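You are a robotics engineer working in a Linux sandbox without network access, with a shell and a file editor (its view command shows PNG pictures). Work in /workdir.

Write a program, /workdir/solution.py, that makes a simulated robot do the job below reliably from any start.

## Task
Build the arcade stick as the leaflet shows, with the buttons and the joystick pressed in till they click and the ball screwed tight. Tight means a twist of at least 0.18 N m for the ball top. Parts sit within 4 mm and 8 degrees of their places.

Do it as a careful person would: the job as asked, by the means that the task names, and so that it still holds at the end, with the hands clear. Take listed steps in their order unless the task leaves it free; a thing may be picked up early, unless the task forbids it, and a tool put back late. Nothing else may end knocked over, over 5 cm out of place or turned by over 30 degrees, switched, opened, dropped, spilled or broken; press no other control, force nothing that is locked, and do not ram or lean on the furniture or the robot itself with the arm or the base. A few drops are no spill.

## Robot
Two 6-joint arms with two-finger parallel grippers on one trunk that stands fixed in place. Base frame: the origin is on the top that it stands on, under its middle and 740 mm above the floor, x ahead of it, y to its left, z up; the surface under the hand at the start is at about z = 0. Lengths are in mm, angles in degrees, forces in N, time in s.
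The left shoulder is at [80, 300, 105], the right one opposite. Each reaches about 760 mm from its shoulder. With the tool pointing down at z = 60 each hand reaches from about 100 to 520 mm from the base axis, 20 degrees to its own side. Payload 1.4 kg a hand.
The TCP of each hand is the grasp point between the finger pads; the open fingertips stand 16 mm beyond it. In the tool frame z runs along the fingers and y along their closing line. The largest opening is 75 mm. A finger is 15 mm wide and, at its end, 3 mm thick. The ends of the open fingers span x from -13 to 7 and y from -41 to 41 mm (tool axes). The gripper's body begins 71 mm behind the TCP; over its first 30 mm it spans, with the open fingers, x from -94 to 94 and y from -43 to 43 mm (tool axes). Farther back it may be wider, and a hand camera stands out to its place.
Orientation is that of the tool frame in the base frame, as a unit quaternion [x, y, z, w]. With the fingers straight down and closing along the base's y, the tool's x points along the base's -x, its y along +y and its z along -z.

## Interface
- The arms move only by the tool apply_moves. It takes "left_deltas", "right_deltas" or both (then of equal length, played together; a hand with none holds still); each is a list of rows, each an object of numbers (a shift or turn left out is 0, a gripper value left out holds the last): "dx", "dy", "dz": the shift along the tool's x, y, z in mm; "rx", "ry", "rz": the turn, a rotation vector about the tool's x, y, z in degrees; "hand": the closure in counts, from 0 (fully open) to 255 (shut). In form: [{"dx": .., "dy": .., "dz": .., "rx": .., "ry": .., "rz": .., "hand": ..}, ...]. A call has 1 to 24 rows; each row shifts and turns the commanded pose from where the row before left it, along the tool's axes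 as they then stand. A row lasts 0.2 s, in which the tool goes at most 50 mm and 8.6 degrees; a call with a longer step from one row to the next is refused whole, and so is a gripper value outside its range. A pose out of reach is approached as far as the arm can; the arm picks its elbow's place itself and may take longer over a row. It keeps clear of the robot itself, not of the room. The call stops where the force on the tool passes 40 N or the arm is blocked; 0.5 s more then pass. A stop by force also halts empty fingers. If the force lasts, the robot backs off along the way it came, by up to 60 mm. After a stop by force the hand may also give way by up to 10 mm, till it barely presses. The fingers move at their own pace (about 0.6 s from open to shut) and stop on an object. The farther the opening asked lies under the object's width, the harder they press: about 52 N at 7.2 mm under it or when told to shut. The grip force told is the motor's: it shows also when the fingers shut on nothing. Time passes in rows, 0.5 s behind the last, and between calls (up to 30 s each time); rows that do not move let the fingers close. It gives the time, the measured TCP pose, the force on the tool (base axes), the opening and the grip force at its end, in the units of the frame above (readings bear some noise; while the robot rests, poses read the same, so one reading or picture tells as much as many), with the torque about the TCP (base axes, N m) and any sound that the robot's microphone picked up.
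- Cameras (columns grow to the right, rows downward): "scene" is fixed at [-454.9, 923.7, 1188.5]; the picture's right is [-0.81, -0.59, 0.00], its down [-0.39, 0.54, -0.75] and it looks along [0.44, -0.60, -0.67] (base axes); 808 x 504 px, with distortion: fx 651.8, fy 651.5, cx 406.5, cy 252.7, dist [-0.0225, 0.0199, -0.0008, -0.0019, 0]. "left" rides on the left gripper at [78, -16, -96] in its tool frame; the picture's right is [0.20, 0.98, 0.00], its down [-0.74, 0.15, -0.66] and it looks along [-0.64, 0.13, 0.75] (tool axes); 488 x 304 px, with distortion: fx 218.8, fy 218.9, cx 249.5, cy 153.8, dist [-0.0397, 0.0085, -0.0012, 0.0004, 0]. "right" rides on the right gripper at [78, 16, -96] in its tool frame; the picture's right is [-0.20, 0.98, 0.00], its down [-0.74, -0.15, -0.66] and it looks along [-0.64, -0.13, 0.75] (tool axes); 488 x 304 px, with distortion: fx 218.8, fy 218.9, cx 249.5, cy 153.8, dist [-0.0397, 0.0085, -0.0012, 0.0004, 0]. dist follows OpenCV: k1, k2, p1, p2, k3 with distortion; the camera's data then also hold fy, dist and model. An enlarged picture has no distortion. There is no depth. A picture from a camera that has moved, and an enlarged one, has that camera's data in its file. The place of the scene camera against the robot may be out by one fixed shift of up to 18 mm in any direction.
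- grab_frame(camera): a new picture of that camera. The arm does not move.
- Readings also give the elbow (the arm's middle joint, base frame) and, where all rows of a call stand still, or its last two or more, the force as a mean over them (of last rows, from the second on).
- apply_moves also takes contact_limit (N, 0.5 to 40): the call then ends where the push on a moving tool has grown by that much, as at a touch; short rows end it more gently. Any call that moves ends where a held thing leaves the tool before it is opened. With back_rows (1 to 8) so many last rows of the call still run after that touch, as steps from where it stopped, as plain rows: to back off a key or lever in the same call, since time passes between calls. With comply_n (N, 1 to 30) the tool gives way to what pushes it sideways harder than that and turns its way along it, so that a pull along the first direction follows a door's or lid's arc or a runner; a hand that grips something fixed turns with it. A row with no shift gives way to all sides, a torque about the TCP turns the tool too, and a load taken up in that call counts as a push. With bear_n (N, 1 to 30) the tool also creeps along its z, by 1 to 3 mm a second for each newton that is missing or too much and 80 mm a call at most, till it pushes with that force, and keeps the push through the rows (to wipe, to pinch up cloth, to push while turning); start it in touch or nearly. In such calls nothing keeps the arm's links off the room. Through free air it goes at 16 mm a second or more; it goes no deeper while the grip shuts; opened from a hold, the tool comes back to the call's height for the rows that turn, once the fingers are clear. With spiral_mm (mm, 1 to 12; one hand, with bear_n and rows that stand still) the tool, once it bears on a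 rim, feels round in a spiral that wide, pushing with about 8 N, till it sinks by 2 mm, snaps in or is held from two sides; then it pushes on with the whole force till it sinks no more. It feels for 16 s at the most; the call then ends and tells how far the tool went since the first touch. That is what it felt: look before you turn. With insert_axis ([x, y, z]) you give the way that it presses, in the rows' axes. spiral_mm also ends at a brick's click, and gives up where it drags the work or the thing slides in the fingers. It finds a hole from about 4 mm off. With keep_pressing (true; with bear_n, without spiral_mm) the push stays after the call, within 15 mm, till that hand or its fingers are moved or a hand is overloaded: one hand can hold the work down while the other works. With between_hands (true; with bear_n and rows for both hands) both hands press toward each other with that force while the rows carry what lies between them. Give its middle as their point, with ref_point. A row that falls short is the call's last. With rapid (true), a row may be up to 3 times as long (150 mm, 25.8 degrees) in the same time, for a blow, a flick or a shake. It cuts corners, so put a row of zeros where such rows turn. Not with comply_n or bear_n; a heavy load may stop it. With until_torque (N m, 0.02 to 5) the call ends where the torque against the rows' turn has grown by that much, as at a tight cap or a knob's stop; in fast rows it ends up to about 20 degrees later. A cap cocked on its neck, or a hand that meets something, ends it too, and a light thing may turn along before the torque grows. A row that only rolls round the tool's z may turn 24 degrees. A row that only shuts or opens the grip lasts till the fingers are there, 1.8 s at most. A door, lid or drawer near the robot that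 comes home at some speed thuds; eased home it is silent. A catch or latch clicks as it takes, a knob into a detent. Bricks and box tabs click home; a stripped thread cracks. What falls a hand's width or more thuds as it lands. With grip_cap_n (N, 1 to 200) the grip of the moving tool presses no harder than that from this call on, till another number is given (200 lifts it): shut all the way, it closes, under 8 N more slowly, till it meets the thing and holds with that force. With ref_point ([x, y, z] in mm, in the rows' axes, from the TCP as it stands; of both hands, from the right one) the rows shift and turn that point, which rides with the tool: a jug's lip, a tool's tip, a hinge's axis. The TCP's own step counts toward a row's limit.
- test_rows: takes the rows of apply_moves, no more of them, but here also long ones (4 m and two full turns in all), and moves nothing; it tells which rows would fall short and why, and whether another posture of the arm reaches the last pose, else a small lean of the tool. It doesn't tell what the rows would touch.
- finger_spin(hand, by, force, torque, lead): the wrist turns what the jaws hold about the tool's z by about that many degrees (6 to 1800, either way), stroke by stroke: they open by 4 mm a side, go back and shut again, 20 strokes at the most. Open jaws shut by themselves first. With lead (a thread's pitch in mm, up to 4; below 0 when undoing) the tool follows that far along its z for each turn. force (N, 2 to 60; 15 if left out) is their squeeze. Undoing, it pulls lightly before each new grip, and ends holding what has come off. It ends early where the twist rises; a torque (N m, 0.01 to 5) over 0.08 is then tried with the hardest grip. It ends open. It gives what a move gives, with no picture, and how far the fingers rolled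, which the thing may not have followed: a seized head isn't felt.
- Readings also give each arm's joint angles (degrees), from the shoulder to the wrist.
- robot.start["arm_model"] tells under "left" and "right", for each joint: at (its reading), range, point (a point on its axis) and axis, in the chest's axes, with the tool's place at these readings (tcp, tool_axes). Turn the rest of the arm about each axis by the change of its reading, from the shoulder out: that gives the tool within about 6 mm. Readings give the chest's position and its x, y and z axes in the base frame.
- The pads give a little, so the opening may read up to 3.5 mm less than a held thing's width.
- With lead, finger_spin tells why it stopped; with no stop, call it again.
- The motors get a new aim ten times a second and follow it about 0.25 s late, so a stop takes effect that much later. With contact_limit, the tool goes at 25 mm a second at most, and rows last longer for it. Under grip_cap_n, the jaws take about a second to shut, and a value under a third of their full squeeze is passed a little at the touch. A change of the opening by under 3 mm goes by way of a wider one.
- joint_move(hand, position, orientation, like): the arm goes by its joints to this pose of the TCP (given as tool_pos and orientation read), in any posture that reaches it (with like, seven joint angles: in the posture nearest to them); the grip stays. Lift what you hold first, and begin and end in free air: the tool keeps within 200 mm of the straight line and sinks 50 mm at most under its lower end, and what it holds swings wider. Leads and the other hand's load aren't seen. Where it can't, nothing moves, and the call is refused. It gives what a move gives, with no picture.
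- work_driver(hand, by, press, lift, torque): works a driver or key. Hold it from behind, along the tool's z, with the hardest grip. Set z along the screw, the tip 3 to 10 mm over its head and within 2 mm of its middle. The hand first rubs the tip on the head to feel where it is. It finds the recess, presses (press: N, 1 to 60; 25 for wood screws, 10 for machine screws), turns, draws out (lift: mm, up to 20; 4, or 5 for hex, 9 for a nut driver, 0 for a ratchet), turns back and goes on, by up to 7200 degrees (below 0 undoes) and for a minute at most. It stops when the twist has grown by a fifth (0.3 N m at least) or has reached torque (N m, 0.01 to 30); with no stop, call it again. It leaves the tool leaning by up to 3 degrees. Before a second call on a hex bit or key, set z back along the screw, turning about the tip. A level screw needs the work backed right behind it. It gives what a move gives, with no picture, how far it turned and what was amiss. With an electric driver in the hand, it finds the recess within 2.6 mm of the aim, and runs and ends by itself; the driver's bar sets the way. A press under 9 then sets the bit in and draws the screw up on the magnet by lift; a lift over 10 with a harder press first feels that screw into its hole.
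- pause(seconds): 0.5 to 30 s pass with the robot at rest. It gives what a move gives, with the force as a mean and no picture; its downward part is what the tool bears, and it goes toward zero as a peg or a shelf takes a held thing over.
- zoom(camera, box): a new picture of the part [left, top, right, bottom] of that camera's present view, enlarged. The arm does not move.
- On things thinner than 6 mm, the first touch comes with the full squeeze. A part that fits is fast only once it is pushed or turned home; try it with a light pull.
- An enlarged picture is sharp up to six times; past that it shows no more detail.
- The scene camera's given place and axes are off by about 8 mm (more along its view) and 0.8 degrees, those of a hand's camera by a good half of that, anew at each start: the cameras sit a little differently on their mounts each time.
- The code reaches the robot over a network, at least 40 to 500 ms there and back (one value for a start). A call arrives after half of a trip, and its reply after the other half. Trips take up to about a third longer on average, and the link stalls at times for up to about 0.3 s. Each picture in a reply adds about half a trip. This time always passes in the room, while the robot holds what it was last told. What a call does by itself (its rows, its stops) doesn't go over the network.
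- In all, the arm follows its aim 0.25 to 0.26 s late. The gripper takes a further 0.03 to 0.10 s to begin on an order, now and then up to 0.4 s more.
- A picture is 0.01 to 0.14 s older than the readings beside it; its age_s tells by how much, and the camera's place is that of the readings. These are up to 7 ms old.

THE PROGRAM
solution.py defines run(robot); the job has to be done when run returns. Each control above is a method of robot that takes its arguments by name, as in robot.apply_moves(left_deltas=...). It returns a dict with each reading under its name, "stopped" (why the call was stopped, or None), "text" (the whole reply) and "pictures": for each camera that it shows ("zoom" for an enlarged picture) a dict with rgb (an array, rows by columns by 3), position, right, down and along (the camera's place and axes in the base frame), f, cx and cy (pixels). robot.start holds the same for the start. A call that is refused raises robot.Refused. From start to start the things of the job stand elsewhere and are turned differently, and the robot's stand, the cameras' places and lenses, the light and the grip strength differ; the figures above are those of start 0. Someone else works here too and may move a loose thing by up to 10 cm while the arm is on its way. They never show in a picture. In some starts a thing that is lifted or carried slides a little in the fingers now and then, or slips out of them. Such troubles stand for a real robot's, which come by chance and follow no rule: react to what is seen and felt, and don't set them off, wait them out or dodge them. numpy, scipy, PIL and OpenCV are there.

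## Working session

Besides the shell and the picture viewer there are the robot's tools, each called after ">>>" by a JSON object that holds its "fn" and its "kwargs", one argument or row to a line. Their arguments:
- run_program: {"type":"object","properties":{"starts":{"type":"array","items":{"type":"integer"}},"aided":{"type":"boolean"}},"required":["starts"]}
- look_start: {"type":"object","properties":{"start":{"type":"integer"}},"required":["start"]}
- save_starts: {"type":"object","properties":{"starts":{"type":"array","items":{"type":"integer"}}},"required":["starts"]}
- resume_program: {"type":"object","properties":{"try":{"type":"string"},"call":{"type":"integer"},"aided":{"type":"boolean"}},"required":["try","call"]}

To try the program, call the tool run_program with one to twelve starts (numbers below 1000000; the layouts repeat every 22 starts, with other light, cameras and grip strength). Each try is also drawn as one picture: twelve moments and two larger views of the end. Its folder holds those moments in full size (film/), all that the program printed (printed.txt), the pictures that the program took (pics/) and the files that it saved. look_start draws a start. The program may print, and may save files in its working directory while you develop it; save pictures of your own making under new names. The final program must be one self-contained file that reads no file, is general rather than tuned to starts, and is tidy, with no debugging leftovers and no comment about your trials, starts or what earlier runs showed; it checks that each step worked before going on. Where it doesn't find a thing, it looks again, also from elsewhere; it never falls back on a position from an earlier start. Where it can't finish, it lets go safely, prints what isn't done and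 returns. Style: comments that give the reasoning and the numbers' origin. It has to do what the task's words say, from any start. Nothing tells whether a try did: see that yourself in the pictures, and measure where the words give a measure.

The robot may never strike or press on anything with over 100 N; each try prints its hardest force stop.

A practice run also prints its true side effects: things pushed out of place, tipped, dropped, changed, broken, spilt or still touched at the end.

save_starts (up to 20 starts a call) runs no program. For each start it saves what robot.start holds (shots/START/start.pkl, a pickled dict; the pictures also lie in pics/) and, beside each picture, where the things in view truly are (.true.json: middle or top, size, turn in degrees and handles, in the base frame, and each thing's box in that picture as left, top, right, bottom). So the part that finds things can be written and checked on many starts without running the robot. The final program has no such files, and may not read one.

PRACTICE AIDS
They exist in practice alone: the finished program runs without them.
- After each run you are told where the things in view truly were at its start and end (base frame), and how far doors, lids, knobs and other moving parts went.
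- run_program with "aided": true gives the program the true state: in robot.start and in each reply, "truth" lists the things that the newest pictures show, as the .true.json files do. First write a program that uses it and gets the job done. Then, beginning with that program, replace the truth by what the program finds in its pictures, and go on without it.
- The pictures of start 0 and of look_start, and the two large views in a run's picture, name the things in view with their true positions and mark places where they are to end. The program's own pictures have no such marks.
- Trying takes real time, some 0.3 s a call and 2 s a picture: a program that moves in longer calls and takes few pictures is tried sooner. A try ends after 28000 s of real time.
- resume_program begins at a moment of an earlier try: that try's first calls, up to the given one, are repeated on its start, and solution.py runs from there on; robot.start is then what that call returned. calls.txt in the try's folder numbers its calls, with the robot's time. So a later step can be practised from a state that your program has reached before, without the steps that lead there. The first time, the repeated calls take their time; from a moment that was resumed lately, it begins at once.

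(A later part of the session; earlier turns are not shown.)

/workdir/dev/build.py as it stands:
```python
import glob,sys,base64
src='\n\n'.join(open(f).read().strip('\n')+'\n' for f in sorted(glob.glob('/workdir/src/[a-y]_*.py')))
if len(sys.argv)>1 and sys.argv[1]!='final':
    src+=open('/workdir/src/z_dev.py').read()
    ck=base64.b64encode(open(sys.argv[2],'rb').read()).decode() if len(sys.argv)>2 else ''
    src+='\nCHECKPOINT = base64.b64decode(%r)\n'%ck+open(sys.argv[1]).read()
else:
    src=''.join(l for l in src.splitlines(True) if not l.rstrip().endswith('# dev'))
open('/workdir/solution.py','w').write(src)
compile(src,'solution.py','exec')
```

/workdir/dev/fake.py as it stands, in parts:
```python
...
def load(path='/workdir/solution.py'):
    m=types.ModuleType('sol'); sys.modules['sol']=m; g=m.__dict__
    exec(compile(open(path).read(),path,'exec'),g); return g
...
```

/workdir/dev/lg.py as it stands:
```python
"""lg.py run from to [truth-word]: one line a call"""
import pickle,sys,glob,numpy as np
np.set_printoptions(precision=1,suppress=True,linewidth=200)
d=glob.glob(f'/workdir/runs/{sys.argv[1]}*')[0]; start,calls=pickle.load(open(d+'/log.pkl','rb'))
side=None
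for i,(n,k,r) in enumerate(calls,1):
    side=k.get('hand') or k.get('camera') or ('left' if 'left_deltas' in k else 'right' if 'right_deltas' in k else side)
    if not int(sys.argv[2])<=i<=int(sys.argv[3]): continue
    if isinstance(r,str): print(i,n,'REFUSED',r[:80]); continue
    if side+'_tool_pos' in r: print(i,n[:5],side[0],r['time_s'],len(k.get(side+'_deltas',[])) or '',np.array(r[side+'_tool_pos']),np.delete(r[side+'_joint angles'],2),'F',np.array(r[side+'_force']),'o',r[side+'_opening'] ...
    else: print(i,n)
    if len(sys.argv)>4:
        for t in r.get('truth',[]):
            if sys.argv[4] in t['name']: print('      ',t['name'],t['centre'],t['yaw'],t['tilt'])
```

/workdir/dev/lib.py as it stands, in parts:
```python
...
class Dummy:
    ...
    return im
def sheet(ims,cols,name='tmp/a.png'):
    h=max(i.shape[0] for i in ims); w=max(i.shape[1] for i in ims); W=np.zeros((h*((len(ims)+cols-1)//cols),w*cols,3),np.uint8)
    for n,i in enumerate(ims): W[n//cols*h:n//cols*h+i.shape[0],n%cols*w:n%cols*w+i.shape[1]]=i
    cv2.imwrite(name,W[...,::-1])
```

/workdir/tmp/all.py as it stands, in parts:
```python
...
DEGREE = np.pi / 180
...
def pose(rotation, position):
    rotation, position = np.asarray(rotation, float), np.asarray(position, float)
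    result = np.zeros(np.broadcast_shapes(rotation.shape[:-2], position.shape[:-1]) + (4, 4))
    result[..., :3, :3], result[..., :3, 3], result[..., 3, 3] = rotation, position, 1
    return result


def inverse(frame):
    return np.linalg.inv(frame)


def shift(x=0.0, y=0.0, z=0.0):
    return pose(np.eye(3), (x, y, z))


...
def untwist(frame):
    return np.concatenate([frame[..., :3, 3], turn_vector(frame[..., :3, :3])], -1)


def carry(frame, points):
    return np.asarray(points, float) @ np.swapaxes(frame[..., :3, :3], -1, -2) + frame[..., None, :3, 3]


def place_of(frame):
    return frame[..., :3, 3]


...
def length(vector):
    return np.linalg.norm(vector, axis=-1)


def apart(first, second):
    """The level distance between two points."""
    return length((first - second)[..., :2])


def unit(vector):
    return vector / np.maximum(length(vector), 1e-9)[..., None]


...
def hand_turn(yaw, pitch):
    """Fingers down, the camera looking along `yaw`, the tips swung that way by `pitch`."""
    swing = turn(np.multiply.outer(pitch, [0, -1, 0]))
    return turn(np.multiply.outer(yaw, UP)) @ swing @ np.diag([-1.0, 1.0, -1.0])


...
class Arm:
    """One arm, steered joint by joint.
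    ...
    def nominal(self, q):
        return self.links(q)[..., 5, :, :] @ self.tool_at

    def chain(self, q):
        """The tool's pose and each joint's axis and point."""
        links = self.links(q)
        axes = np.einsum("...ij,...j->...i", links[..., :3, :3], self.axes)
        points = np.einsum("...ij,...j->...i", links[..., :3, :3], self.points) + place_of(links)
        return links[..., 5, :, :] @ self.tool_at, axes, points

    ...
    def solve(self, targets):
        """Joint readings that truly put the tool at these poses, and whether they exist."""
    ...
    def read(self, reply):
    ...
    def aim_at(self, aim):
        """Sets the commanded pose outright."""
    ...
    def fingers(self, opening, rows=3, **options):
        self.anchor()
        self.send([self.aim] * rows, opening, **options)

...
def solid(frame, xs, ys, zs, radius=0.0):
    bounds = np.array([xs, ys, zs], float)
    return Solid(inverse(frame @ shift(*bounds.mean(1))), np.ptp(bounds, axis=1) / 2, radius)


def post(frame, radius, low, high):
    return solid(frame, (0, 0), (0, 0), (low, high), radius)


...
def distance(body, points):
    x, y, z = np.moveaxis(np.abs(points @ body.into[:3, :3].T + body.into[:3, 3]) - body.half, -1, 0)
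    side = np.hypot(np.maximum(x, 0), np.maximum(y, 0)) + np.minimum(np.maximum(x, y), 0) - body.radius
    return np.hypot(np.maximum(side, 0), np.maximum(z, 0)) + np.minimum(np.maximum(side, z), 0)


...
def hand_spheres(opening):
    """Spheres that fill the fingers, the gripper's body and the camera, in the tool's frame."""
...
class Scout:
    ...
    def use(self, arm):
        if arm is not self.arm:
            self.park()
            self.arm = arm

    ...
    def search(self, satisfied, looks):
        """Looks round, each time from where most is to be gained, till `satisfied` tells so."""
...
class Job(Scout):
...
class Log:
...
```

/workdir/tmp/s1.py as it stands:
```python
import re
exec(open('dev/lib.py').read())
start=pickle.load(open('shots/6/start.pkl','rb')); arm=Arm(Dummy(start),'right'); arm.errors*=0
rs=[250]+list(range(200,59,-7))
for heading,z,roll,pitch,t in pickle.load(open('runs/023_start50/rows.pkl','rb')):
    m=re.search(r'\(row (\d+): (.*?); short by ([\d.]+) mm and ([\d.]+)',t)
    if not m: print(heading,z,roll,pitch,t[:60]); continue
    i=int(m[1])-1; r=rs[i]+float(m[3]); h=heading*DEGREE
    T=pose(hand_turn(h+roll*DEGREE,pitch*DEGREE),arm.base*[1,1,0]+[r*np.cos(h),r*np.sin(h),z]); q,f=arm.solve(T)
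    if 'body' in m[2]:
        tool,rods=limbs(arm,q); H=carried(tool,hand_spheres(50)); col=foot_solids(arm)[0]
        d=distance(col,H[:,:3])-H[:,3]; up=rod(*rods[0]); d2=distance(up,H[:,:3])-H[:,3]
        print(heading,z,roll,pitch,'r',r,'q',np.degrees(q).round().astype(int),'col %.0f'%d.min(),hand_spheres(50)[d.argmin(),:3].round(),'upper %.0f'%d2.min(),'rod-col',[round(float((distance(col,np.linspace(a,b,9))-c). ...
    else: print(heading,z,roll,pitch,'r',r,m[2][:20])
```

```bash
cd /workdir && ls shots | tr '\n' ' '; python3 - <<'E'
import json,glob,collections,numpy as np
names=collections.Counter()
for d in sorted(glob.glob('shots/*'),key=lambda s:int(s.split('/')[1])):
    f=glob.glob(d+'/pics/*scene*.true.json')
    t=json.load(open(f[0]))
    t=t if isinstance(t,list) else list(t.values())[0]
    near=[]
    for x in t:
        names[x['name']]+=1
        c=np.array(x.get('centre') or x.get('top'))
        r=min(np.hypot(c[0]-60,c[1]-s) for s in(300,-300))
        if r<170 or r>500: near.append((x['name'][:14],c[:2].round().tolist(),round(r)))
    print(d,near)
print(names)
E
```

```text
0 1 10 11 12 13 14 15 16 17 18 19 2 20 21 3 4 5 6 7 8 9 Traceback (most recent call last):
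  File "<stdin>", line 8, in <module>
TypeError: 'float' object is not iterable
```

```bash
cd /workdir && python3 - <<'E'
import pickle,collections,numpy as np
T=pickle.load(open('tmp/truth.pkl','rb'))
names=collections.Counter()
for s in range(22):
    near=[]
    for x in T[s]:
        names[x['name']]+=1
        c=np.array(x['centre'])
        r=min(np.hypot(c[0]-60,c[1]-y) for y in(300,-300))
        if (r<150 or r>500) and 'leaf' not in x['name']: near.append((x['name'][:14],c[:2].round().tolist(),round(r)))
    print(s,near)
print(names); print(T[9][:3])
E
python3 dev/lg.py 022_start53 127 140 "yellow" | cut -c1-200; sed -n 1,200p runs/016_start1/printed.txt | grep -A12 "purple button left" | cut -c1-200
```

```text
0 []
1 [('ball top', [113.0, 170.0], 140), ('red arcade but', [477.0, -5.0], 511)]
2 [('red arcade but', [146.0, -195.0], 136), ('blue arcade bu', [487.0, 22.0], 510)]
3 [('red arcade but', [138.0, -229.0], 105)]
4 [('shaft sleeve', [90.0, 167.0], 136), ('yellow arcade ', [194.0, -353.0], 144), ('green arcade b', [165.0, -199.0], 146), ('blue arcade bu', [191.0, -271.0], 134), ('yellow arcade ', [581.0, -355.0], 524), ('small orange b', [483.0, 14.0], 511)]
5 [('red arcade but', [173.0, -206.0], 147)]
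6 [('shaft sleeve', [121.0, -227.0], 95), ('ball top', [501.0, 61.0], 502), ('blue arcade bu', [162.0, -300.0], 102)]
7 [('yellow arcade ', [168.0, -208.0], 142)]
8 [('green arcade b', [557.0, -538.0], 551)]
9 [('green arcade b', [577.0, -493.0], 552)]
10 [('red arcade but', [202.0, -343.0], 148)]
11 [('green arcade b', [141.0, -387.0], 119)]
12 []
13 [('green arcade b', [170.0, -292.0], 110)]
14 [('green arcade b', [175.0, -222.0], 139)]
15 [('green arcade b', [187.0, -362.0], 141), ('green arcade b', [155.0, -211.0], 130)]
16 [('red arcade but', [484.0, -24.0], 506)]
17 []
18 [('ball top', [167.0, -378.0], 132), ('green arcade b', [194.0, -791.0], 509), ('blue arcade bu', [500.0, -724.0], 611), ('green arcade b', [479.0, -613.0], 523)]
19 [('yellow arcade ', [111.0, -165.0], 144), ('small purple b', [576.0, 242.0], 519)]
20 [('blue arcade bu', [579.0, -357.0], 522)]
21 [('yellow arcade ', [17.0, -166.0], 141), ('yellow arcade ', [481.0, -17.0], 507)]
Counter({'red arcade button': 44, 'blue arcade button': 44, 'yellow arcade button': 43, 'green arcade button': 43, 'arcade stick case': 22, 'shaft sleeve': 22, 'joystick unit': 22, 'ball top': 21, 'small purple button': 21, 'dust washer': 20, 'small orange button': 20, 'boot stick': 14, 'memory module': 14, 'card holder': 1, 'processor cooler': 1})
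[{'name': 'arcade stick case', 'centre': [281.0, -290.0, 26.0], 'size': [280.0, 176.0, 52.0], 'yaw': -1.0, 'tilt': 0, 'foot_top_z': [0.0, 52.0]}, {'name': 'dust washer', 'centre': [341.0, -48.0, 15.0], 'size': [40.0, 40.0, 2.0], 'yaw': -77.0, 'tilt': 0, 'foot_top_z': [14.0, 16.0]}, {'name': 'shaft sleeve', 'centre': [243.0, -41.0, 16.0], 'size': [16.0, 16.0, 31.0], 'yaw': 132.0, 'tilt': 0, 'foot_top_z': [0.0, 31.0]}]
127 apply r 242.5 8 [ 174.6 -503.1   30.1] [-57.1   1.1 125.   50.5  88.3 -25.9] F [1.  0.9 2. ] o 51.3  
       yellow arcade button [177.0, -491.0, 15.0] -4.0 0
       yellow arcade button [270.0, -569.0, 15.0] 140.0 0
128 apply r 244.7 6 [ 174.7 -503.3   29.9] [-57.    1.1 125.1  50.4  88.3 -25.9] F [0.9 0.4 5. ] o 32.0  
       yellow arcade button [177.0, -491.0, 15.0] -3.0 0
       yellow arcade button [270.0, -569.0, 15.0] 140.0 0
129 apply r 247.6 16 [ 269.6 -417.6  120.9] [-28.5  -0.2 105.3  72.   88.1 -11.8] F [ 0.2 -0.8  0.3] o 0.0  stopped in row 11 (right hand): the held thing left the tool
       yellow arcade button [430.0, -576.0, 16.0] 137.0 84
       yellow arcade button [273.0, -575.0, 15.0] 134.0 0
130 joint r 248.6  [ 269.4 -418.1  120.8] [-28.5  -0.2 105.3  72.   88.  -12.4] F [-0.5 -0.2 -1. ] o 0.0  
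       yellow arcade button [471.0, -675.0, 16.0] 115.0 84
       yellow arcade button [273.0, -575.0, 15.0] 134.0 0
131 apply r 251.2 9 [ 267.9 -418.   148.9] [-28.6   0.1  98.7  78.7  88.3 -11.4] F [-2.2  0.7 -2.3] o 9.9 thud 
       yellow arcade button [393.0, -252.0, -721.0] 110.0 135
       yellow arcade button [273.0, -575.0, 15.0] 134.0 0
132 apply r 255.8 15 [ 269.6 -576.8  107.5] [-50.2   1.9 107.9  46.1 104.6  37.6] F [0.6 0.  0.2] o 51.3  
       yellow arcade button [420.0, -239.0, -721.0] 63.0 135
       yellow arcade button [273.0, -575.0, 15.0] 134.0 0
133 grab_frame
       yellow arcade button [420.0, -239.0, -721.0] 63.0 135
       yellow arcade button [273.0, -575.0, 15.0] 134.0 0
134 zoom
       yellow arcade button [420.0, -239.0, -721.0] 63.0 135
       yellow arcade button [273.0, -575.0, 15.0] 134.0 0
135 apply r 260.0 9 [ 273.6 -584.7   38.3] [-50.5   7.3 118.4  29.9 104.7  37.6] F [0.2 0.2 1.8] o 51.3  
       yellow arcade button [420.0, -239.0, -721.0] 63.0 135
       yellow arcade button [202.0, -607.0, 15.0] 132.0 0
136 joint r 261.1  [ 273.8 -584.5   37.3] [-50.5   7.5 118.4  29.9 104.7  37.6] F [-1.4  0.5  0.9] o 51.3  
       yellow arcade button [420.0, -239.0, -721.0] 63.0 135
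       yellow arcade button [202.0, -607.0, 15.0] 132.0 0
137 pause r 262.3  [ 273.8 -584.4   37.2] [-50.5   7.5 118.4  29.9 104.6  37.6] F [-0.8  1.1  1. ] o 51.3  
       yellow arcade button [420.0, -239.0, -721.0] 63.0 135
       yellow arcade button [202.0, -607.0, 15.0] 132.0 0
138 apply r 264.7 6 [ 273.6 -584.2   35.1] [-50.5   7.8 118.4  29.9 104.7  37.6] F [-0.9  1.2 -0.6] o 0.0  
       yellow arcade button [420.0, -239.0, -721.0] 63.0 135
       yellow arcade button [202.0, -607.0, 15.0] 132.0 0
139 apply r 267.5 9 [ 274.3 -581.4   63.2] [-50.1   5.8 113.8  37.  104.6  37.8] F [-0.6  0.5 -2.8] o 9.9  
       yellow arcade button [420.0, -239.0, -721.0] 63.0 135
       yellow arcade button [202.0, -607.0, 15.0] 132.0 0
140 apply r 270.2 5 [ 274.2 -585.1  107.3] [-50.4   3.4 106.5  45.3 104.8  37.7] F [ 0.2 -0.1  0.8] o 51.0  
       yellow arcade button [420.0, -239.0, -721.0] 63.0 135
       yellow arcade button [202.0, -607.0, 15.0] 132.0 0
--- purple button left 5.95 yaw 160 136 tilt 18
 141.9 [56] part support 0.93 n 39 moved [ 0.93  0.73 -2.42 -0.04  0.03 -0.  ]
opening 25.9 56.4
   [65] apply_moves: heard: thud | stopped in row 12 (left hand): the held thing left the tool; the commanded pose is now the measured one
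Traceback (most recent call last):
  File "solution.py", line 1463, in run
    finish(job, arm, seat, *job.insert(arm, seat, held, put))
                            ~~~~~~~~~~^^^^^^^^^^^^^^^^^^^^^^
  File "solution.py", line 1299, in insert
    self.travel(arm, climb(arm, tool, tool[2, 3] + entry + 20)[-1], load=(kind, held))
    ~~~~~~~~~~~^^^^^^^^^^^^^^^^^^^^^^^^^^^^^^^^^^^^^^^^^^^^^^^^^^^^^^^^^^^^^^^^^^^^^^^
  File "solution.py", line 1152, in travel
    arm.follow(route(arm, goal, self.bench.solids(arm), riders), 32.0, opening)
```

```bash
cd /workdir && python3 - <<'E'
import pickle,collections,numpy as np
T=pickle.load(open('tmp/truth.pkl','rb'))
for s in range(22):
    print(s,[(x['name'][:6],x['centre'],x['size']) for x in T[s] if x['name'] in('boot stick','memory module','card holder','processor cooler')])
E
ls runs/016_start1 runs/022_start53; python3 dev/lg.py 016_start1 62 66 purple | cut -c1-200; python3 tmp/s1.py | cut -c1-170
```

```text
0 [('boot s', [367.0, 319.0, 29.0], [18.0, 8.0, 47.0]), ('memory', [367.0, 355.0, 28.0], [7.0, 133.0, 36.0])]
1 [('boot s', [367.0, 319.0, 29.0], [18.0, 8.0, 47.0])]
2 [('boot s', [367.0, 369.0, 29.0], [18.0, 8.0, 47.0])]
3 [('boot s', [367.0, 319.0, 29.0], [18.0, 8.0, 47.0])]
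4 [('boot s', [367.0, 319.0, 29.0], [18.0, 8.0, 47.0]), ('memory', [367.0, 355.0, 28.0], [7.0, 133.0, 36.0])]
5 [('boot s', [367.0, 319.0, 29.0], [18.0, 8.0, 47.0])]
6 [('memory', [367.0, 195.0, 28.0], [7.0, 133.0, 36.0])]
7 [('boot s', [367.0, 319.0, 29.0], [18.0, 8.0, 47.0]), ('memory', [367.0, 355.0, 28.0], [7.0, 133.0, 36.0])]
8 [('memory', [367.0, 195.0, 28.0], [7.0, 133.0, 36.0])]
9 [('memory', [367.0, 195.0, 28.0], [7.0, 133.0, 36.0])]
10 [('boot s', [367.0, 319.0, 29.0], [18.0, 8.0, 47.0])]
11 [('memory', [367.0, 295.0, 28.0], [7.0, 133.0, 36.0])]
12 [('boot s', [367.0, 369.0, 29.0], [18.0, 8.0, 47.0]), ('memory', [367.0, 405.0, 28.0], [7.0, 133.0, 36.0]), ('card h', [337.0, 415.0, 8.0], [120.0, 224.0, 16.0])]
13 [('memory', [367.0, 295.0, 28.0], [7.0, 133.0, 36.0])]
14 [('boot s', [317.0, 369.0, 29.0], [18.0, 8.0, 47.0]), ('memory', [317.0, 405.0, 28.0], [7.0, 133.0, 36.0])]
15 [('boot s', [367.0, 319.0, 29.0], [18.0, 8.0, 47.0])]
16 [('boot s', [367.0, 319.0, 29.0], [18.0, 8.0, 47.0]), ('memory', [367.0, 355.0, 28.0], [7.0, 133.0, 36.0])]
17 [('memory', [367.0, 195.0, 28.0], [7.0, 133.0, 36.0])]
18 [('proces', [355.0, 335.0, 21.0], [52.0, 104.0, 42.0])]
19 [('boot s', [367.0, 319.0, 29.0], [18.0, 8.0, 47.0]), ('memory', [367.0, 355.0, 28.0], [7.0, 133.0, 36.0])]
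20 [('memory', [367.0, 295.0, 28.0], [7.0, 133.0, 36.0])]
21 [('boot s', [367.0, 319.0, 29.0], [18.0, 8.0, 47.0])]
runs/016_start1:
calls.txt
ck_0053_seat.bin
film
film.png
log.pkl
pics
printed.txt
solution.py

runs/022_start53:
calls.txt
ck_0072_seat.bin
ck_0096_seat.bin
ck_0122_seat.bin
ck_0176_seat.bin
ck_0198_seat.bin
ck_0215_seat.bin
film
film.png
log.pkl
pics
printed.txt
solution.py
0 25 0 0 r 162.0 q [  0 -10 137  53  90   0] col 11 [  82.   14. -103.] upper 5 rod-col [125, 124, 168]
0 25 0 15 r 195.0 q [  0 -18 142  41  90   0] col 20 [  82.   14. -103.] upper 7 rod-col [116, 121, 160]
0 25 0 -15 r 132.0 q [  0  -1 134  62  90   0] col 11 [  82.   14. -103.] upper 2 rod-col [132, 125, 174]
0 25 45 0 r 121.0 q [ 12 -23 146  57  90 -33] col 2 [  82.   14. -103.] upper 5 rod-col [77, 73, 119]
0 25 45 15 r 129.0 q [  0 -35 151  54  79 -44] col 9 [  82.   14. -103.] upper 8 rod-col [56, 55, 99]
0 25 45 -15 r 123.0 q [ 18  -7 139  61  97 -26] col 11 [  82.   14. -103.] upper 9 rod-col [108, 102, 150]
0 25 80 0 r 129.0 q [ 18 -26 148  59  90 -62] col 31 [ -6.  38. -58.] upper 9 rod-col [66, 61, 108]
0 25 80 15 r 132.0 q [  0 -31 149  60  75 -80] col 31 [ -6.  38. -58.] upper 8 rod-col [59, 53, 100]
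0 25 80 -15 r 123.0 q [ 31 -16 146  60 101 -48] col 31 [ -6.  38. -58.] upper 13 rod-col [77, 73, 119]
0 25 110 0 r 141.0 q [ 18 -29 149  60  90 -92] col 33 [-50.  38. -58.] upper 9 rod-col [57, 51, 98]
0 25 110 15 r 141.0 q [   0  -25  146   65   76 -111] col 33 [-72.  38. -58.] upper 13 rod-col [67, 57, 106]
0 25 110 -15 r 140.0 q [ 36 -25 151  58 104 -74] col 32 [-28.  38. -58.] upper 13 rod-col [54, 52, 96]
0 25 -80 0 r 131.0 q [-17 -26 147  58  90  63] col 33 [ -6. -38. -58.] upper 11 rod-col [68, 63, 110]
0 25 -80 15 r 133.0 q [  0 -31 149  60 105  80] col 32 [ -6. -38. -58.] upper 9 rod-col [60, 54, 101]
0 25 -80 -15 r 123.0 q [-31 -16 146  60  79  48] col 31 [ -6. -38. -58.] upper 13 rod-col [77, 73, 119]
0 60 0 0 r 147.0 q [  0 -16 133  63  90   0] col 4 [  82.   14. -103.] upper 1 rod-col [125, 115, 165]
0 60 0 15 r 182.0 q [  0 -24 137  51  90   0] col 7 [  82.   14. -103.] upper 6 rod-col [120, 118, 163]
0 60 0 -15 r 111.0 q [  0  -9 133  72  90   0] col 17 [  82.   14. -103.] upper -8 rod-col [122, 106, 159]
0 60 45 0 r 108.0 q [ 13 -29 141  68  90 -32] col 2 [  82.   14. -103.] upper 6 rod-col [85, 69, 122]
0 60 45 15 r 120.0 q [  0 -39 144  64  79 -44] col 4 [  82.   14. -103.] upper 7 rod-col [73, 59, 110]
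0 60 45 -15 r 102.0 q [ 20 -15 137  72  96 -24] col 17 [  82.   14. -103.] upper 1 rod-col [101, 84, 137]
0 60 80 0 r 129.0 q [ 18 -29 141  68  90 -62] col 31 [ -6.  38. -58.] upper 16 rod-col [86, 70, 122]
0 60 80 15 r 133.0 q [  0 -32 141  69  75 -80] col 32 [ -6.  38. -58.] upper 14 rod-col [82, 65, 118]
0 60 80 -15 r 123.0 q [ 31 -19 140  70 101 -48] col 31 [ -6.  38. -58.] upper 19 rod-col [91, 75, 128]
0 60 110 0 r 138.0 q [ 19 -32 142  70  90 -91] col 30 [-50.  38. -58.] upper 12 rod-col [76, 57, 111]
0 60 110 15 r 132.0 q [   0  -30  140   75   76 -111] col 24 [-72.  38. -58.] upper 14 rod-col [81, 60, 113]
0 60 110 -15 r 140.0 q [ 36 -28 144  68 104 -74] col 32 [-28.  38. -58.] upper 13 rod-col [70, 56, 107]
0 60 -80 0 r 129.0 q [-18 -29 141  68  90  62] col 31 [ -6. -38. -58.] upper 16 rod-col [86, 70, 122]
0 60 -80 15 r 133.0 q [  0 -32 141  69 105  80] col 32 [ -6. -38. -58.] upper 14 rod-col [82, 65, 118]
0 60 -80 -15 r 124.0 q [-31 -19 140  70  79  48] col 32 [ -6. -38. -58.] upper 20 rod-col [91, 76, 128]
0 110 0 0 r 95.0 q [  0 -30 130  80  90   0] col 42 [  6. -26.  15.] upper -10 rod-col [120, 95, 149]
0 110 0 15 r 124.0 q [  0 -39 133  71  90   0] col 23 [  82.   14. -103.] upper -8 rod-col [117, 97, 151]
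0 110 0 -15 r 79.0 q [  0 -19 128  86  90   0] col 23 [  6. -26.  15.] upper -10 rod-col [124, 96, 150]
0 110 45 0 r 98.0 q [ 14 -32 131  81  90 -31] col 21 [ -3.  35. -42.] upper 2 rod-col [117, 90, 145]
0 110 45 15 r 99.0 q [  0 -43 134  79  79 -44] col 12 [ -3.  35. -42.] upper 2 rod-col [107, 80, 134]
0 110 45 -15 r 101.0 q [ 21 -18 127  84  96 -24] col 25 [ 6. 26. 15.] upper 11 rod-col [129, 103, 158]
0 110 80 0 r 110.0 q [ 20 -33 132  82  90 -60] col 17 [ -3.  35. -42.] upper 10 rod-col [113, 85, 140]
0 110 80 15 r 113.0 q [  0 -37 132  83  75 -80] col 18 [ -3.  35. -42.] upper 9 rod-col [113, 85, 138]
0 110 80 -15 r 104.0 q [ 35 -25 132  84 100 -44] col 15 [ -3.  35. -42.] upper 14 rod-col [111, 83, 137]
0 110 110 0 r 116.0 q [ 22 -37 133  84  90 -88] col 15 [-34.  35. -42.] upper 15 rod-col [106, 76, 129]
0 110 110 15 r 124.0 joint 4 at its end (
0 110 110 -15 r 120.0 q [ 41 -33 135  83 104 -68] col 16 [-28.  38. -58.] upper 18 rod-col [96, 69, 122]
0 110 -80 0 r 111.0 q [-20 -33 131  82  90  60] col 18 [ -3. -35. -42.] upper 11 rod-col [114, 86, 141]
0 110 -80 15 r 113.0 q [  0 -37 132  83 105  80] col 18 [ -3. -35. -42.] upper 9 rod-col [113, 85, 138]
0 110 -80 -15 r 108.0 q [-34 -24 131  84  79  45] col 19 [ -3. -35. -42.] upper 18 rod-col [113, 86, 140]
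0 170 0 0 r 145.0 joint 4 at its end (
0 170 0 15 r 88.0 joint 4 at its end (
0 170 0 -15 r 315.0 joint 4 at its end (
0 170 45 0 r 158.0 joint 4 at its end (
0 170 45 15 r 113.0 joint 4 at its end (
0 170 45 -15 r 308.0 joint 4 at its end (
0 170 80 0 r 180.0 joint 4 at its end (
0 170 80 15 r 178.0 joint 4 at its end (
0 170 80 -15 r 255.0 joint 4 at its end (
0 170 110 0 r 208.0 joint 4 at its end (
0 170 110 15 r 264.0 joint 4 at its end (
0 170 110 -15 r 184.0 joint 4 at its end (
0 170 -80 0 r 180.0 joint 4 at its end (
0 170 -80 15 r 178.0 joint 4 at its end (
0 170 -80 -15 r 255.0 joint 4 at its end (
-60 25 0 0 r 163.0 q [-60 -10 137  53  90   0] col 12 [  82.  -14. -103.] upper 6 rod-col [126, 125, 169]
-60 25 45 0 r 120.0 q [-48 -23 146  57  90 -33] col 1 [  82.   14. -103.] upper 4 rod-col [76, 72, 118]
-60 25 80 0 r 135.0 q [-43 -25 147  58  90 -63] col 37 [ -6.  38. -58.] upper 15 rod-col [71, 67, 113]
-60 25 110 0 r 150.0 q [-43 -27 148  59  90 -93] col 41 [-50.  38. -58.] upper 18 rod-col [64, 59, 106]
-60 25 -80 0 r 150.0 q [-75 -21 145  56  90  65] col 52 [ -6. -38. -58.] upper 31 rod-col [84, 82, 127]
-60 60 0 0 r 148.0 q [-60 -16 133  63  90   0] col 5 [  82.   14. -103.] upper 2 rod-col [125, 116, 166]
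-60 60 45 0 r 109.0 q [-48 -29 141  68  90 -33] col 2 [  82.   14. -103.] upper 7 rod-col [86, 70, 122]
-60 60 80 0 r 129.0 q [-42 -29 141  68  90 -62] col 31 [ -6.  38. -58.] upper 16 rod-col [86, 70, 122]
-60 60 110 0 r 139.0 q [-42 -32 142  70  90 -92] col 31 [-50.  38. -58.] upper 13 rod-col [76, 58, 112]
-60 60 -80 0 r 140.0 q [-76 -26 139  67  90  64] col 42 [ -6. -38. -58.] upper 28 rod-col [94, 79, 131]
-60 110 0 0 r 95.0 q [-60 -30 130  80  90   0] col 42 [  6. -26.  15.] upper -10 rod-col [120, 95, 149]
-60 110 45 0 r 99.0 q [-47 -31 131  81  90 -32] col 22 [ -3.  35. -42.] upper 3 rod-col [117, 91, 146]
-60 110 80 0 r 110.0 q [-40 -33 132  82  90 -60] col 17 [ -3.  35. -42.] upper 10 rod-col [113, 85, 140]
-60 110 110 0 r 116.0 q [-38 -37 133  84  90 -88] col 15 [-34.  35. -42.] upper 15 rod-col [106, 76, 129]
-60 110 -80 0 r 111.0 q [-80 -33 131  82  90  60] col 18 [ -3. -35. -42.] upper 11 rod-col [114, 86, 141]
-60 170 0 0 r 152.0 joint 4 at its end (
-60 170 45 0 r 159.0 joint 4 at its end (
-60 170 80 0 r 179.0 joint 4 at its end (
-60 170 110 0 r 201.0 joint 4 at its end (
-60 170 -80 0 r 180.0 joint 4 at its end (
```

```bash
cd /workdir && cat > dev/e5.py <<'E'
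def run(robot):
    robot = Log(robot); out = []
    job = Job(robot); arm = job.arms[1]
    arm.errors = arm.errors * 0
    arm.aim_at(arm.q); arm.fingers(52, 4); here = arm.nominal(arm.aim)
    def row(a, b):
        s = untwist(inverse(a) @ b)
        return dict(zip(("dx", "dy", "dz", "rx", "ry", "rz"), np.r_[s[:3], np.degrees(s[3:])].tolist()))
    rng = np.random.default_rng(0)
    for i in range(700):
        heading, z, roll, pitch = rng.uniform(-100, 100), rng.choice([22, 30, 45, 70, 100]), rng.uniform(-110, 110), rng.uniform(-38, 30)
        h = heading * DEGREE
        P = [pose(hand_turn(h + roll * DEGREE, pitch * DEGREE), arm.base * [1, 1, 0] + [r * np.cos(h), r * np.sin(h), z]) for r in [260] + list(range(214, 59, -7))]
        P = [pose(hand_turn(h, 0), place_of(P[0]))] + P[:23]
        r = robot.r.test_rows(right_deltas=[row(a, b) for a, b in zip([here] + P, P)])
        out.append((heading, z, roll, pitch, np.array(P), r['text']))
    pickle.dump(out, open('rows.pkl', 'wb')); print(out[0][-1][:600])
E
python3 dev/build.py dev/e5.py
```

```text
(no output)
```

>>> {"fn": "run_program", "kwargs": {
  "starts": [50]
}}

```text
start 50: the program ran to its end; ended at 191 s after 702 calls; force stops 0; side effects: none; picture: runs/024_start50/film.png
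truly, at the start (base frame, mm): arcade stick case middle [311.0, -255.0, 26.0], turned -96.0 degrees; dust washer middle [275.0, -17.0, 15.0], turned -96.0 degrees; shaft sleeve middle [121.0, -227.0, 16.0], turned 91.0 degrees; joystick unit middle [137.0, -86.0, 37.0], turned 2.0 degrees; ball top middle [501.0, 61.0, 16.0], turned -107.0 degrees; red arcade button middle [481.0, -287.0, 15.0], turned -45.0 degrees; yellow arcade button middle [171.0, -440.0, 15.0], turned 53.0 degrees; green arcade button middle [356.0, -532.0, 15.0], turned -110.0 degrees; blue arcade button middle [162.0, -300.0, 15.0], turned 89.0 degrees; green arcade button middle [316.0, -601.0, 15.0], turned 111.0 degrees; blue arcade button middle [456.0, -467.0, 15.0], turned -136.0 degrees; red arcade button middle [456.0, -395.0, 15.0], turned -112.0 degrees; yellow arcade button middle [151.0, -570.0, 15.0], turned 162.0 degrees; small orange button middle [455.0, -175.0, 15.0], turned -58.0 degrees; small purple button middle [360.0, 56.0, 15.0], turned -61.0 degrees; memory module middle [367.0, 195.0, 28.0], turned -90.0 degrees
truly, at the end (base frame, mm): arcade stick case middle [311.0, -255.0, 26.0], turned -96.0 degrees; dust washer middle [275.0, -17.0, 15.0], turned -96.0 degrees; shaft sleeve middle [121.0, -227.0, 16.0], turned 91.0 degrees; joystick unit middle [137.0, -86.0, 37.0], turned 2.0 degrees; ball top middle [501.0, 61.0, 16.0], turned -107.0 degrees; red arcade button middle [481.0, -287.0, 15.0], turned -45.0 degrees; yellow arcade button middle [171.0, -440.0, 15.0], turned 53.0 degrees; green arcade button middle [356.0, -532.0, 15.0], turned -110.0 degrees; blue arcade button middle [162.0, -300.0, 15.0], turned 89.0 degrees; green arcade button middle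 [316.0, -601.0, 15.0], turned 111.0 degrees; blue arcade button middle [456.0, -467.0, 15.0], turned -136.0 degrees; red arcade button middle [456.0, -395.0, 15.0], turned -112.0 degrees; yellow arcade button middle [151.0, -570.0, 15.0], turned 162.0 degrees; small orange button middle [455.0, -175.0, 15.0], turned -58.0 degrees; small purple button middle [360.0, 56.0, 15.0], turned -61.0 degrees; memory module middle [367.0, 195.0, 28.0], turned -90.0 degrees
right hand would fall short: row 18, 19, 20, 21, 22, 23, 24 (row 18: the arm would meet the robot's body; short by 8.0 mm and 0.0 degrees; no clear posture reaches the last pose from here)
```

```bash
cd /workdir && cat > tmp/s2.py <<'E'
import re,collections
exec(open('dev/lib.py').read())
start=pickle.load(open('shots/6/start.pkl','rb')); arm=Arm(Dummy(start),'right'); arm.errors*=0
why=collections.Counter(); B=[]; OKS=[]
for heading,z,roll,pitch,P,t in pickle.load(open('runs/024_start50/rows.pkl','rb')):
    m=re.search(r'\(row (\d+): (.*?); short by ([\d.]+) mm and ([\d.]+)',t)
    if not m: why['none']+=1; OKS.append(P[-1]); continue
    i=int(m[1])-1; why[(m[2][:22],i>2)]+=1
    if i>2:
        u=unit(place_of(P[i-1])-place_of(P[i])); T=shift(*(u*min(float(m[3]),9)))@P[i]
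        if 'body' in m[2]: B.append((heading,z,roll,pitch,T,float(m[3]),float(m[4])))
        else: OKS.append(P[i-1])
print(why); print(np.percentile([b[5] for b in B],[5,50,95,100]))
pickle.dump((B,OKS),open('tmp/bound.pkl','wb'))
T=np.array([b[4] for b in B]); q,f=arm.solve(T); A=np.array([b[:4] for b in B]); r=apart(place_of(T),arm.base)
import matplotlib; matplotlib.use('Agg'); import matplotlib.pyplot as plt
fig,ax=plt.subplots(2,3,figsize=(15,9))
for a,k in zip(ax[0],(0,2,3)): a.scatter(A[:,k],r,c=A[:,1],s=12); a.grid()
lo=A[:,1]<35
for a,k,c in zip(ax[1],(0,2,3),(3,3,2)): s=a.scatter(A[lo,k],r[lo],c=A[lo,c],s=16,cmap='jet'); a.grid(); plt.colorbar(s)
plt.tight_layout(); plt.savefig('tmp/a.png',dpi=80)
E
python3 tmp/s2.py
```

```text
Counter({('the arm would meet the', True): 590, ('the arm would meet the', False): 64, ('joint 4 at its end (1 ', False): 31, ('joint 6 at its end (1 ', True): 9, 'none': 5, ('joint 6 at its end (1 ', False): 1})
[ 3.  6. 10. 11.]Traceback (most recent call last):
  File "/workdir/tmp/s2.py", line 16, in <module>
    import matplotlib; matplotlib.use('Agg'); import matplotlib.pyplot as plt
    ^^^^^^^^^^^^^^^^^
ModuleNotFoundError: No module named 'matplotlib'
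```

```bash
cd /workdir && cat > tmp/s3.py <<'E'
exec(open('dev/lib.py').read())
start=pickle.load(open('shots/6/start.pkl','rb')); arm=Arm(Dummy(start),'right'); arm.errors*=0
B,OKS=pickle.load(open('tmp/bound.pkl','rb'))
T=np.array([b[4] for b in B]); q,f=arm.solve(T); A=np.array([b[:4] for b in B]); r=apart(place_of(T),arm.base)
print(f.mean()); T,q,A,r=T[f],q[f],A[f],r[f]
tool,axes,points=arm.chain(q); sh,el=points[:,1],points[:,2]
print(arm.points, arm.base)
def seg(P,a,b):
    d=(b-a)[:,None]; t=np.clip(((P-a[:,None])*d).sum(-1)/(d*d).sum(-1),0,1); return length(P-a[:,None]-t[...,None]*d)
H=hand_spheres(52); P=carry(tool,H[:,:3]); col=distance(post(shift(*arm.base[:2]),50,0,145),P)-H[:,3]; up=seg(P,sh,el)-40-H[:,3]
cam=np.isin(np.arange(len(H)),[12,13,14])
X=np.c_[A,r,col[:,cam].min(1),col[:,~cam].min(1),up[:,cam].min(1),up[:,~cam].min(1)]
np.set_printoptions(precision=0,suppress=True,linewidth=200)
for lo,hi in((-40,-28),(-28,-18),(-18,-6),(-6,10),(10,30)):
    print('pitch',lo,hi)
    for a,b in((-110,-70),(-70,-35),(-35,-12),(-12,12),(12,35),(35,70),(70,110)):
        m=(A[:,3]>=lo)&(A[:,3]<hi)&(A[:,2]>=a)&(A[:,2]<b)&(A[:,1]<50)
        if m.any(): print('  roll',a,b,m.sum(),'r',np.percentile(r[m],[0,50,100]),'colcam colhand upcam uphand',np.median(X[m,5:],0), 'headings of worst',A[m][r[m].argmax(),0].round())
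E
python3 tmp/s3.py
```

```text
0.9949152542372881
[[  60.  -299.9   64.1]
 [  80.  -299.7  105. ]
 [ 192.  -298.5  344.1]
 [ 443.3 -296.   366. ]
 [ 482.3 -295.6  291.7]
 [ 442.5 -295.6  256.7]] [  60.  -299.9   64.1]
pitch -40 -28
  roll -110 -70 13 r [ 96. 130. 160.] colcam colhand upcam uphand [43. 47. 38. 42.] headings of worst -43.0
  roll -70 -35 5 r [ 79. 116. 144.] colcam colhand upcam uphand [27. 35. 16. 44.] headings of worst -92.0
  roll -35 -12 4 r [ 82.  90. 121.] colcam colhand upcam uphand [  6.  22. -15.  52.] headings of worst -84.0
  roll -12 12 6 r [ 94. 100. 124.] colcam colhand upcam uphand [22. 37. -7. 64.] headings of worst -84.0
  roll 12 35 6 r [ 93. 106. 118.] colcam colhand upcam uphand [20. 34. -4. 55.] headings of worst 59.0
  roll 35 70 6 r [103. 128. 143.] colcam colhand upcam uphand [45. 46. 30. 49.] headings of worst -85.0
  roll 70 110 16 r [ 96. 118. 160.] colcam colhand upcam uphand [43. 21. 41. 18.] headings of worst 31.0
pitch -28 -18
  roll -110 -70 12 r [ 99. 119. 157.] colcam colhand upcam uphand [45. 29. 45. 27.] headings of worst -47.0
  roll -70 -35 5 r [ 74. 102. 135.] colcam colhand upcam uphand [19. 21. 14. 13.] headings of worst -75.0
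  roll -35 -12 6 r [ 71.  80. 110.] colcam colhand upcam uphand [ -4.  12. -28.  34.] headings of worst 77.0
  roll -12 12 4 r [111. 114. 130.] colcam colhand upcam uphand [12. 53. -4. 72.] headings of worst -13.0
  roll 12 35 3 r [120. 125. 134.] colcam colhand upcam uphand [22. 51.  7. 66.] headings of worst 65.0
  roll 35 70 7 r [ 98. 112. 139.] colcam colhand upcam uphand [14. 34. 12. 46.] headings of worst -99.0
  roll 70 110 7 r [109. 117. 156.] colcam colhand upcam uphand [35. 34. 37. 30.] headings of worst -98.0
pitch -18 -6
  roll -110 -70 13 r [115. 127. 164.] colcam colhand upcam uphand [60. 22. 58. 16.] headings of worst -71.0
  roll -70 -35 9 r [ 87. 103. 138.] colcam colhand upcam uphand [10. 20. 16. 14.] headings of worst -60.0
  roll -35 -12 3 r [ 77.  94. 118.] colcam colhand upcam uphand [ -3.  29. -28.  36.] headings of worst 79.0
  roll -12 12 9 r [116. 134. 145.] colcam colhand upcam uphand [ 2. 73. -4. 83.] headings of worst 22.0
  roll 12 35 6 r [121. 129. 151.] colcam colhand upcam uphand [10. 61.  0. 70.] headings of worst -68.0
  roll 35 70 10 r [100. 111. 142.] colcam colhand upcam uphand [19. 24. 25. 15.] headings of worst 67.0
  roll 70 110 13 r [110. 120. 146.] colcam colhand upcam uphand [52. 20. 57. 14.] headings of worst -80.0
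pitch -6 10
  roll -110 -70 13 r [116. 123. 138.] colcam colhand upcam uphand [56. 22. 58. 15.] headings of worst 68.0
  roll -70 -35 16 r [ 90. 115. 137.] colcam colhand upcam uphand [ 7. 24. 11. 17.] headings of worst 78.0
  roll -35 -12 7 r [ 90. 108. 138.] colcam colhand upcam uphand [-23.  37. -25.  29.] headings of worst 51.0
  roll -12 12 7 r [133. 167. 180.] colcam colhand upcam uphand [  8. 102.   4.  95.] headings of worst 15.0
  roll 12 35 7 r [156. 160. 173.] colcam colhand upcam uphand [10. 95.  7. 87.] headings of worst -12.0
  roll 35 70 19 r [104. 125. 152.] colcam colhand upcam uphand [ 8. 37. 12. 27.] headings of worst -85.0
  roll 70 110 16 r [112. 122. 153.] colcam colhand upcam uphand [66. 22. 62. 15.] headings of worst -82.0
pitch 10 30
  roll -110 -70 15 r [120. 124. 158.] colcam colhand upcam uphand [74. 21. 69. 13.] headings of worst -84.0
  roll -70 -35 24 r [110. 126. 160.] colcam colhand upcam uphand [27. 23. 28. 15.] headings of worst 83.0
  roll -35 -12 8 r [104. 138. 146.] colcam colhand upcam uphand [-25.  35. -16.  26.] headings of worst 12.0
  roll -12 12 13 r [166. 183. 202.] colcam colhand upcam uphand [ 12. 107.   4.  99.] headings of worst -42.0
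  roll 12 35 9 r [155. 191. 208.] colcam colhand upcam uphand [ 19. 101.  11.  93.] headings of worst 46.0
  roll 35 70 19 r [115. 128. 154.] colcam colhand upcam uphand [13. 24. 15. 15.] headings of worst -97.0
  roll 70 110 17 r [122. 126. 146.] colcam colhand upcam uphand [78. 21. 70. 13.] headings of worst -63.0
```

```bash
cd /workdir && cat > tmp/s4.py <<'E'
exec(open('dev/lib.py').read())
start=pickle.load(open('shots/6/start.pkl','rb')); arm=Arm(Dummy(start),'right'); arm.errors*=0
B,OKS=pickle.load(open('tmp/bound.pkl','rb'))
T=np.array([b[4] for b in B]); q,f=arm.solve(T); A=np.array([b[:4] for b in B]); r=apart(place_of(T),arm.base)
T,q,A,r=T[f],q[f],A[f],r[f]
tool,axes,points=arm.chain(q); sh,el=points[:,1],points[:,2]
def seg(P,a,b):
    d=(b-a)[:,None]; t=np.clip(((P-a[:,None])*d).sum(-1)/(d*d).sum(-1),0,1); return length(P-a[:,None]-t[...,None]*d)
def model(p,parts=False):
    S=[p[0:4]]
    for k in (4,8,12): S+=[p[k:k+4],p[k:k+4]*[1,-1,1,1]]
    S=np.array(S); P=carry(tool,S[:,:3]); F=shift(*arm.base[:2])
    D=np.array([distance(post(F,50,-99,p[16]),P),seg(P,sh,el)-p[17],distance(solid(F,(-p[18],p[18]),(-p[19],p[19]),(-99,p[20])),P)])-S[:,3]
    if parts: return D
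    return D.min((0,2))
p0=np.array([85,20,-100,30, -10,40,-70,40, -70,40,-70,40, -5,25,0,25, 130,35,40,100,20.])
best=None; rng=np.random.default_rng(0)
for k in range(25):
    s=least_squares(lambda p: np.r_[model(p),(p-p0)/25],p0+rng.normal(0,8,21)*(k>0),loss='soft_l1',f_scale=2)
    if best is None or s.cost<best.cost: best=s
np.set_printoptions(precision=0,suppress=True,linewidth=200)
p=best.x; e=model(p); print(p[:16].reshape(4,4),p[16:]); print(np.percentile(e,[1,5,25,50,75,95,99]))
D=model(p,True); import collections; print(collections.Counter(tuple(int(i) for i in np.unravel_index(D[:,n].argmin(),(3,7))) for n in range(len(e))))
o=np.argsort(-np.abs(e))[:15]; print(np.c_[A,r,e][o])
E
python3 tmp/s4.py
```

```text
[[  84.   20. -139.   25.]
 [  -0.   42.  -62.   19.]
 [ -42.    0.  -78.   61.]
 [   3.   29.   -2.   12.]] [144.  42.  34. 103.  64.]
[-10.  -6.  -2.   0.   1.   4.   7.]
Counter({(1, 0): 122, (1, 2): 93, (1, 1): 67, (2, 5): 55, (2, 6): 46, (1, 6): 32, (0, 2): 25, (0, 0): 21, (1, 5): 20, (2, 3): 19, (0, 1): 16, (2, 2): 16, (1, 3): 15, (1, 4): 13, (2, 4): 10, (2, 1): 9, (0, 4): 5, (0, 6): 2, (0, 3): 1})
[[  65.   70.   73.  -37.  179.   34.]
 [  46.   30.   15.   29.  208.  -17.]
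 [ -87.   22.   33.  -24.  120.  -13.]
 [ -43.   22. -106.  -29.  160.  -12.]
 [  74.   70.   -1.  -27.  122.   11.]
 [ -46.   22.   17.   22.  201.  -11.]
 [  26.   22.  -55.  -24.   74.  -10.]
 [ -44.   30.   15.   23.  204.  -10.]
 [ -80.   22.   47.  -28.  120.  -10.]
 [  59.   22.   19.  -29.  118.   -9.]
 [  80.  100.  -55.   30.  104.   -9.]
 [  67.   70.  -26.  -16.  110.    9.]
 [ -47.   30. -103.  -24.  157.   -9.]
 [  36.   22.   72.  -21.  117.   -9.]
 [  78.   45.  -61.   -5.  137.   -9.]]
```

```bash
cd /workdir && grep -h "out of reach" runs/022*/printed.txt | head -3 | cut -c1-330; grep -n "green button right\|SETBACK\|The green" runs/022_start53/printed.txt | cut -c1-160 | tail -22; python3 - <<'E'
import cv2,numpy as np,glob
ims=[]
for s in (9,8,20,18):
    im=cv2.imread(glob.glob(f'shots/{s}/pics/*scene.png')[0]); ims.append(cv2.resize(im[0:230,230:600],None,fx=2,fy=2,interpolation=cv2.INTER_CUBIC))
cv2.imwrite('tmp/a.png',np.vstack([np.hstack(ims[:2]),np.hstack(ims[2:])]))
E
```

```text
   [37] apply_moves: left hand out of reach, approached as far as the arm can: row 13 (row 13: the arm would meet the robot's body; short by 3.0 mm and 3.0 degrees)
   [45] apply_moves: left hand out of reach, approached as far as the arm can: row 3 (row 3: joint 4 at its end (1 is at the shoulder); short by 8.0 mm and 3.0 degrees)
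   [48] apply_moves: left hand out of reach, approached as far as the arm can: row 1 (row 1: joint 4 at its end (1 is at the shoulder); short by 22.0 mm and 5.0 degrees)
50: 247.6 [129] SETBACK
56: 264.7 [138] SETBACK
60: 270.2 [141] SETBACK
80: 336.1 [176] --- green button right 3.7 True [ 449.3 -380.9   15. ] pitch 0
108: 400.4 [215] --- green button right 9.1 False [ 562.6 -494.2   15. ] pitch 26
111:The green button: the fingers closed to 0.0 mm.
112: 423.4 [230] SETBACK
113: 426.2 [231] --- green button right 9.2 False [ 571.7 -496.4   15. ] pitch 26
114:The green button: it is not where it was.
115: 429.4 [234] SETBACK
116: 434.6 [235] --- green button right 9.0 False [ 552.8 -504.8   15. ] pitch 26
```

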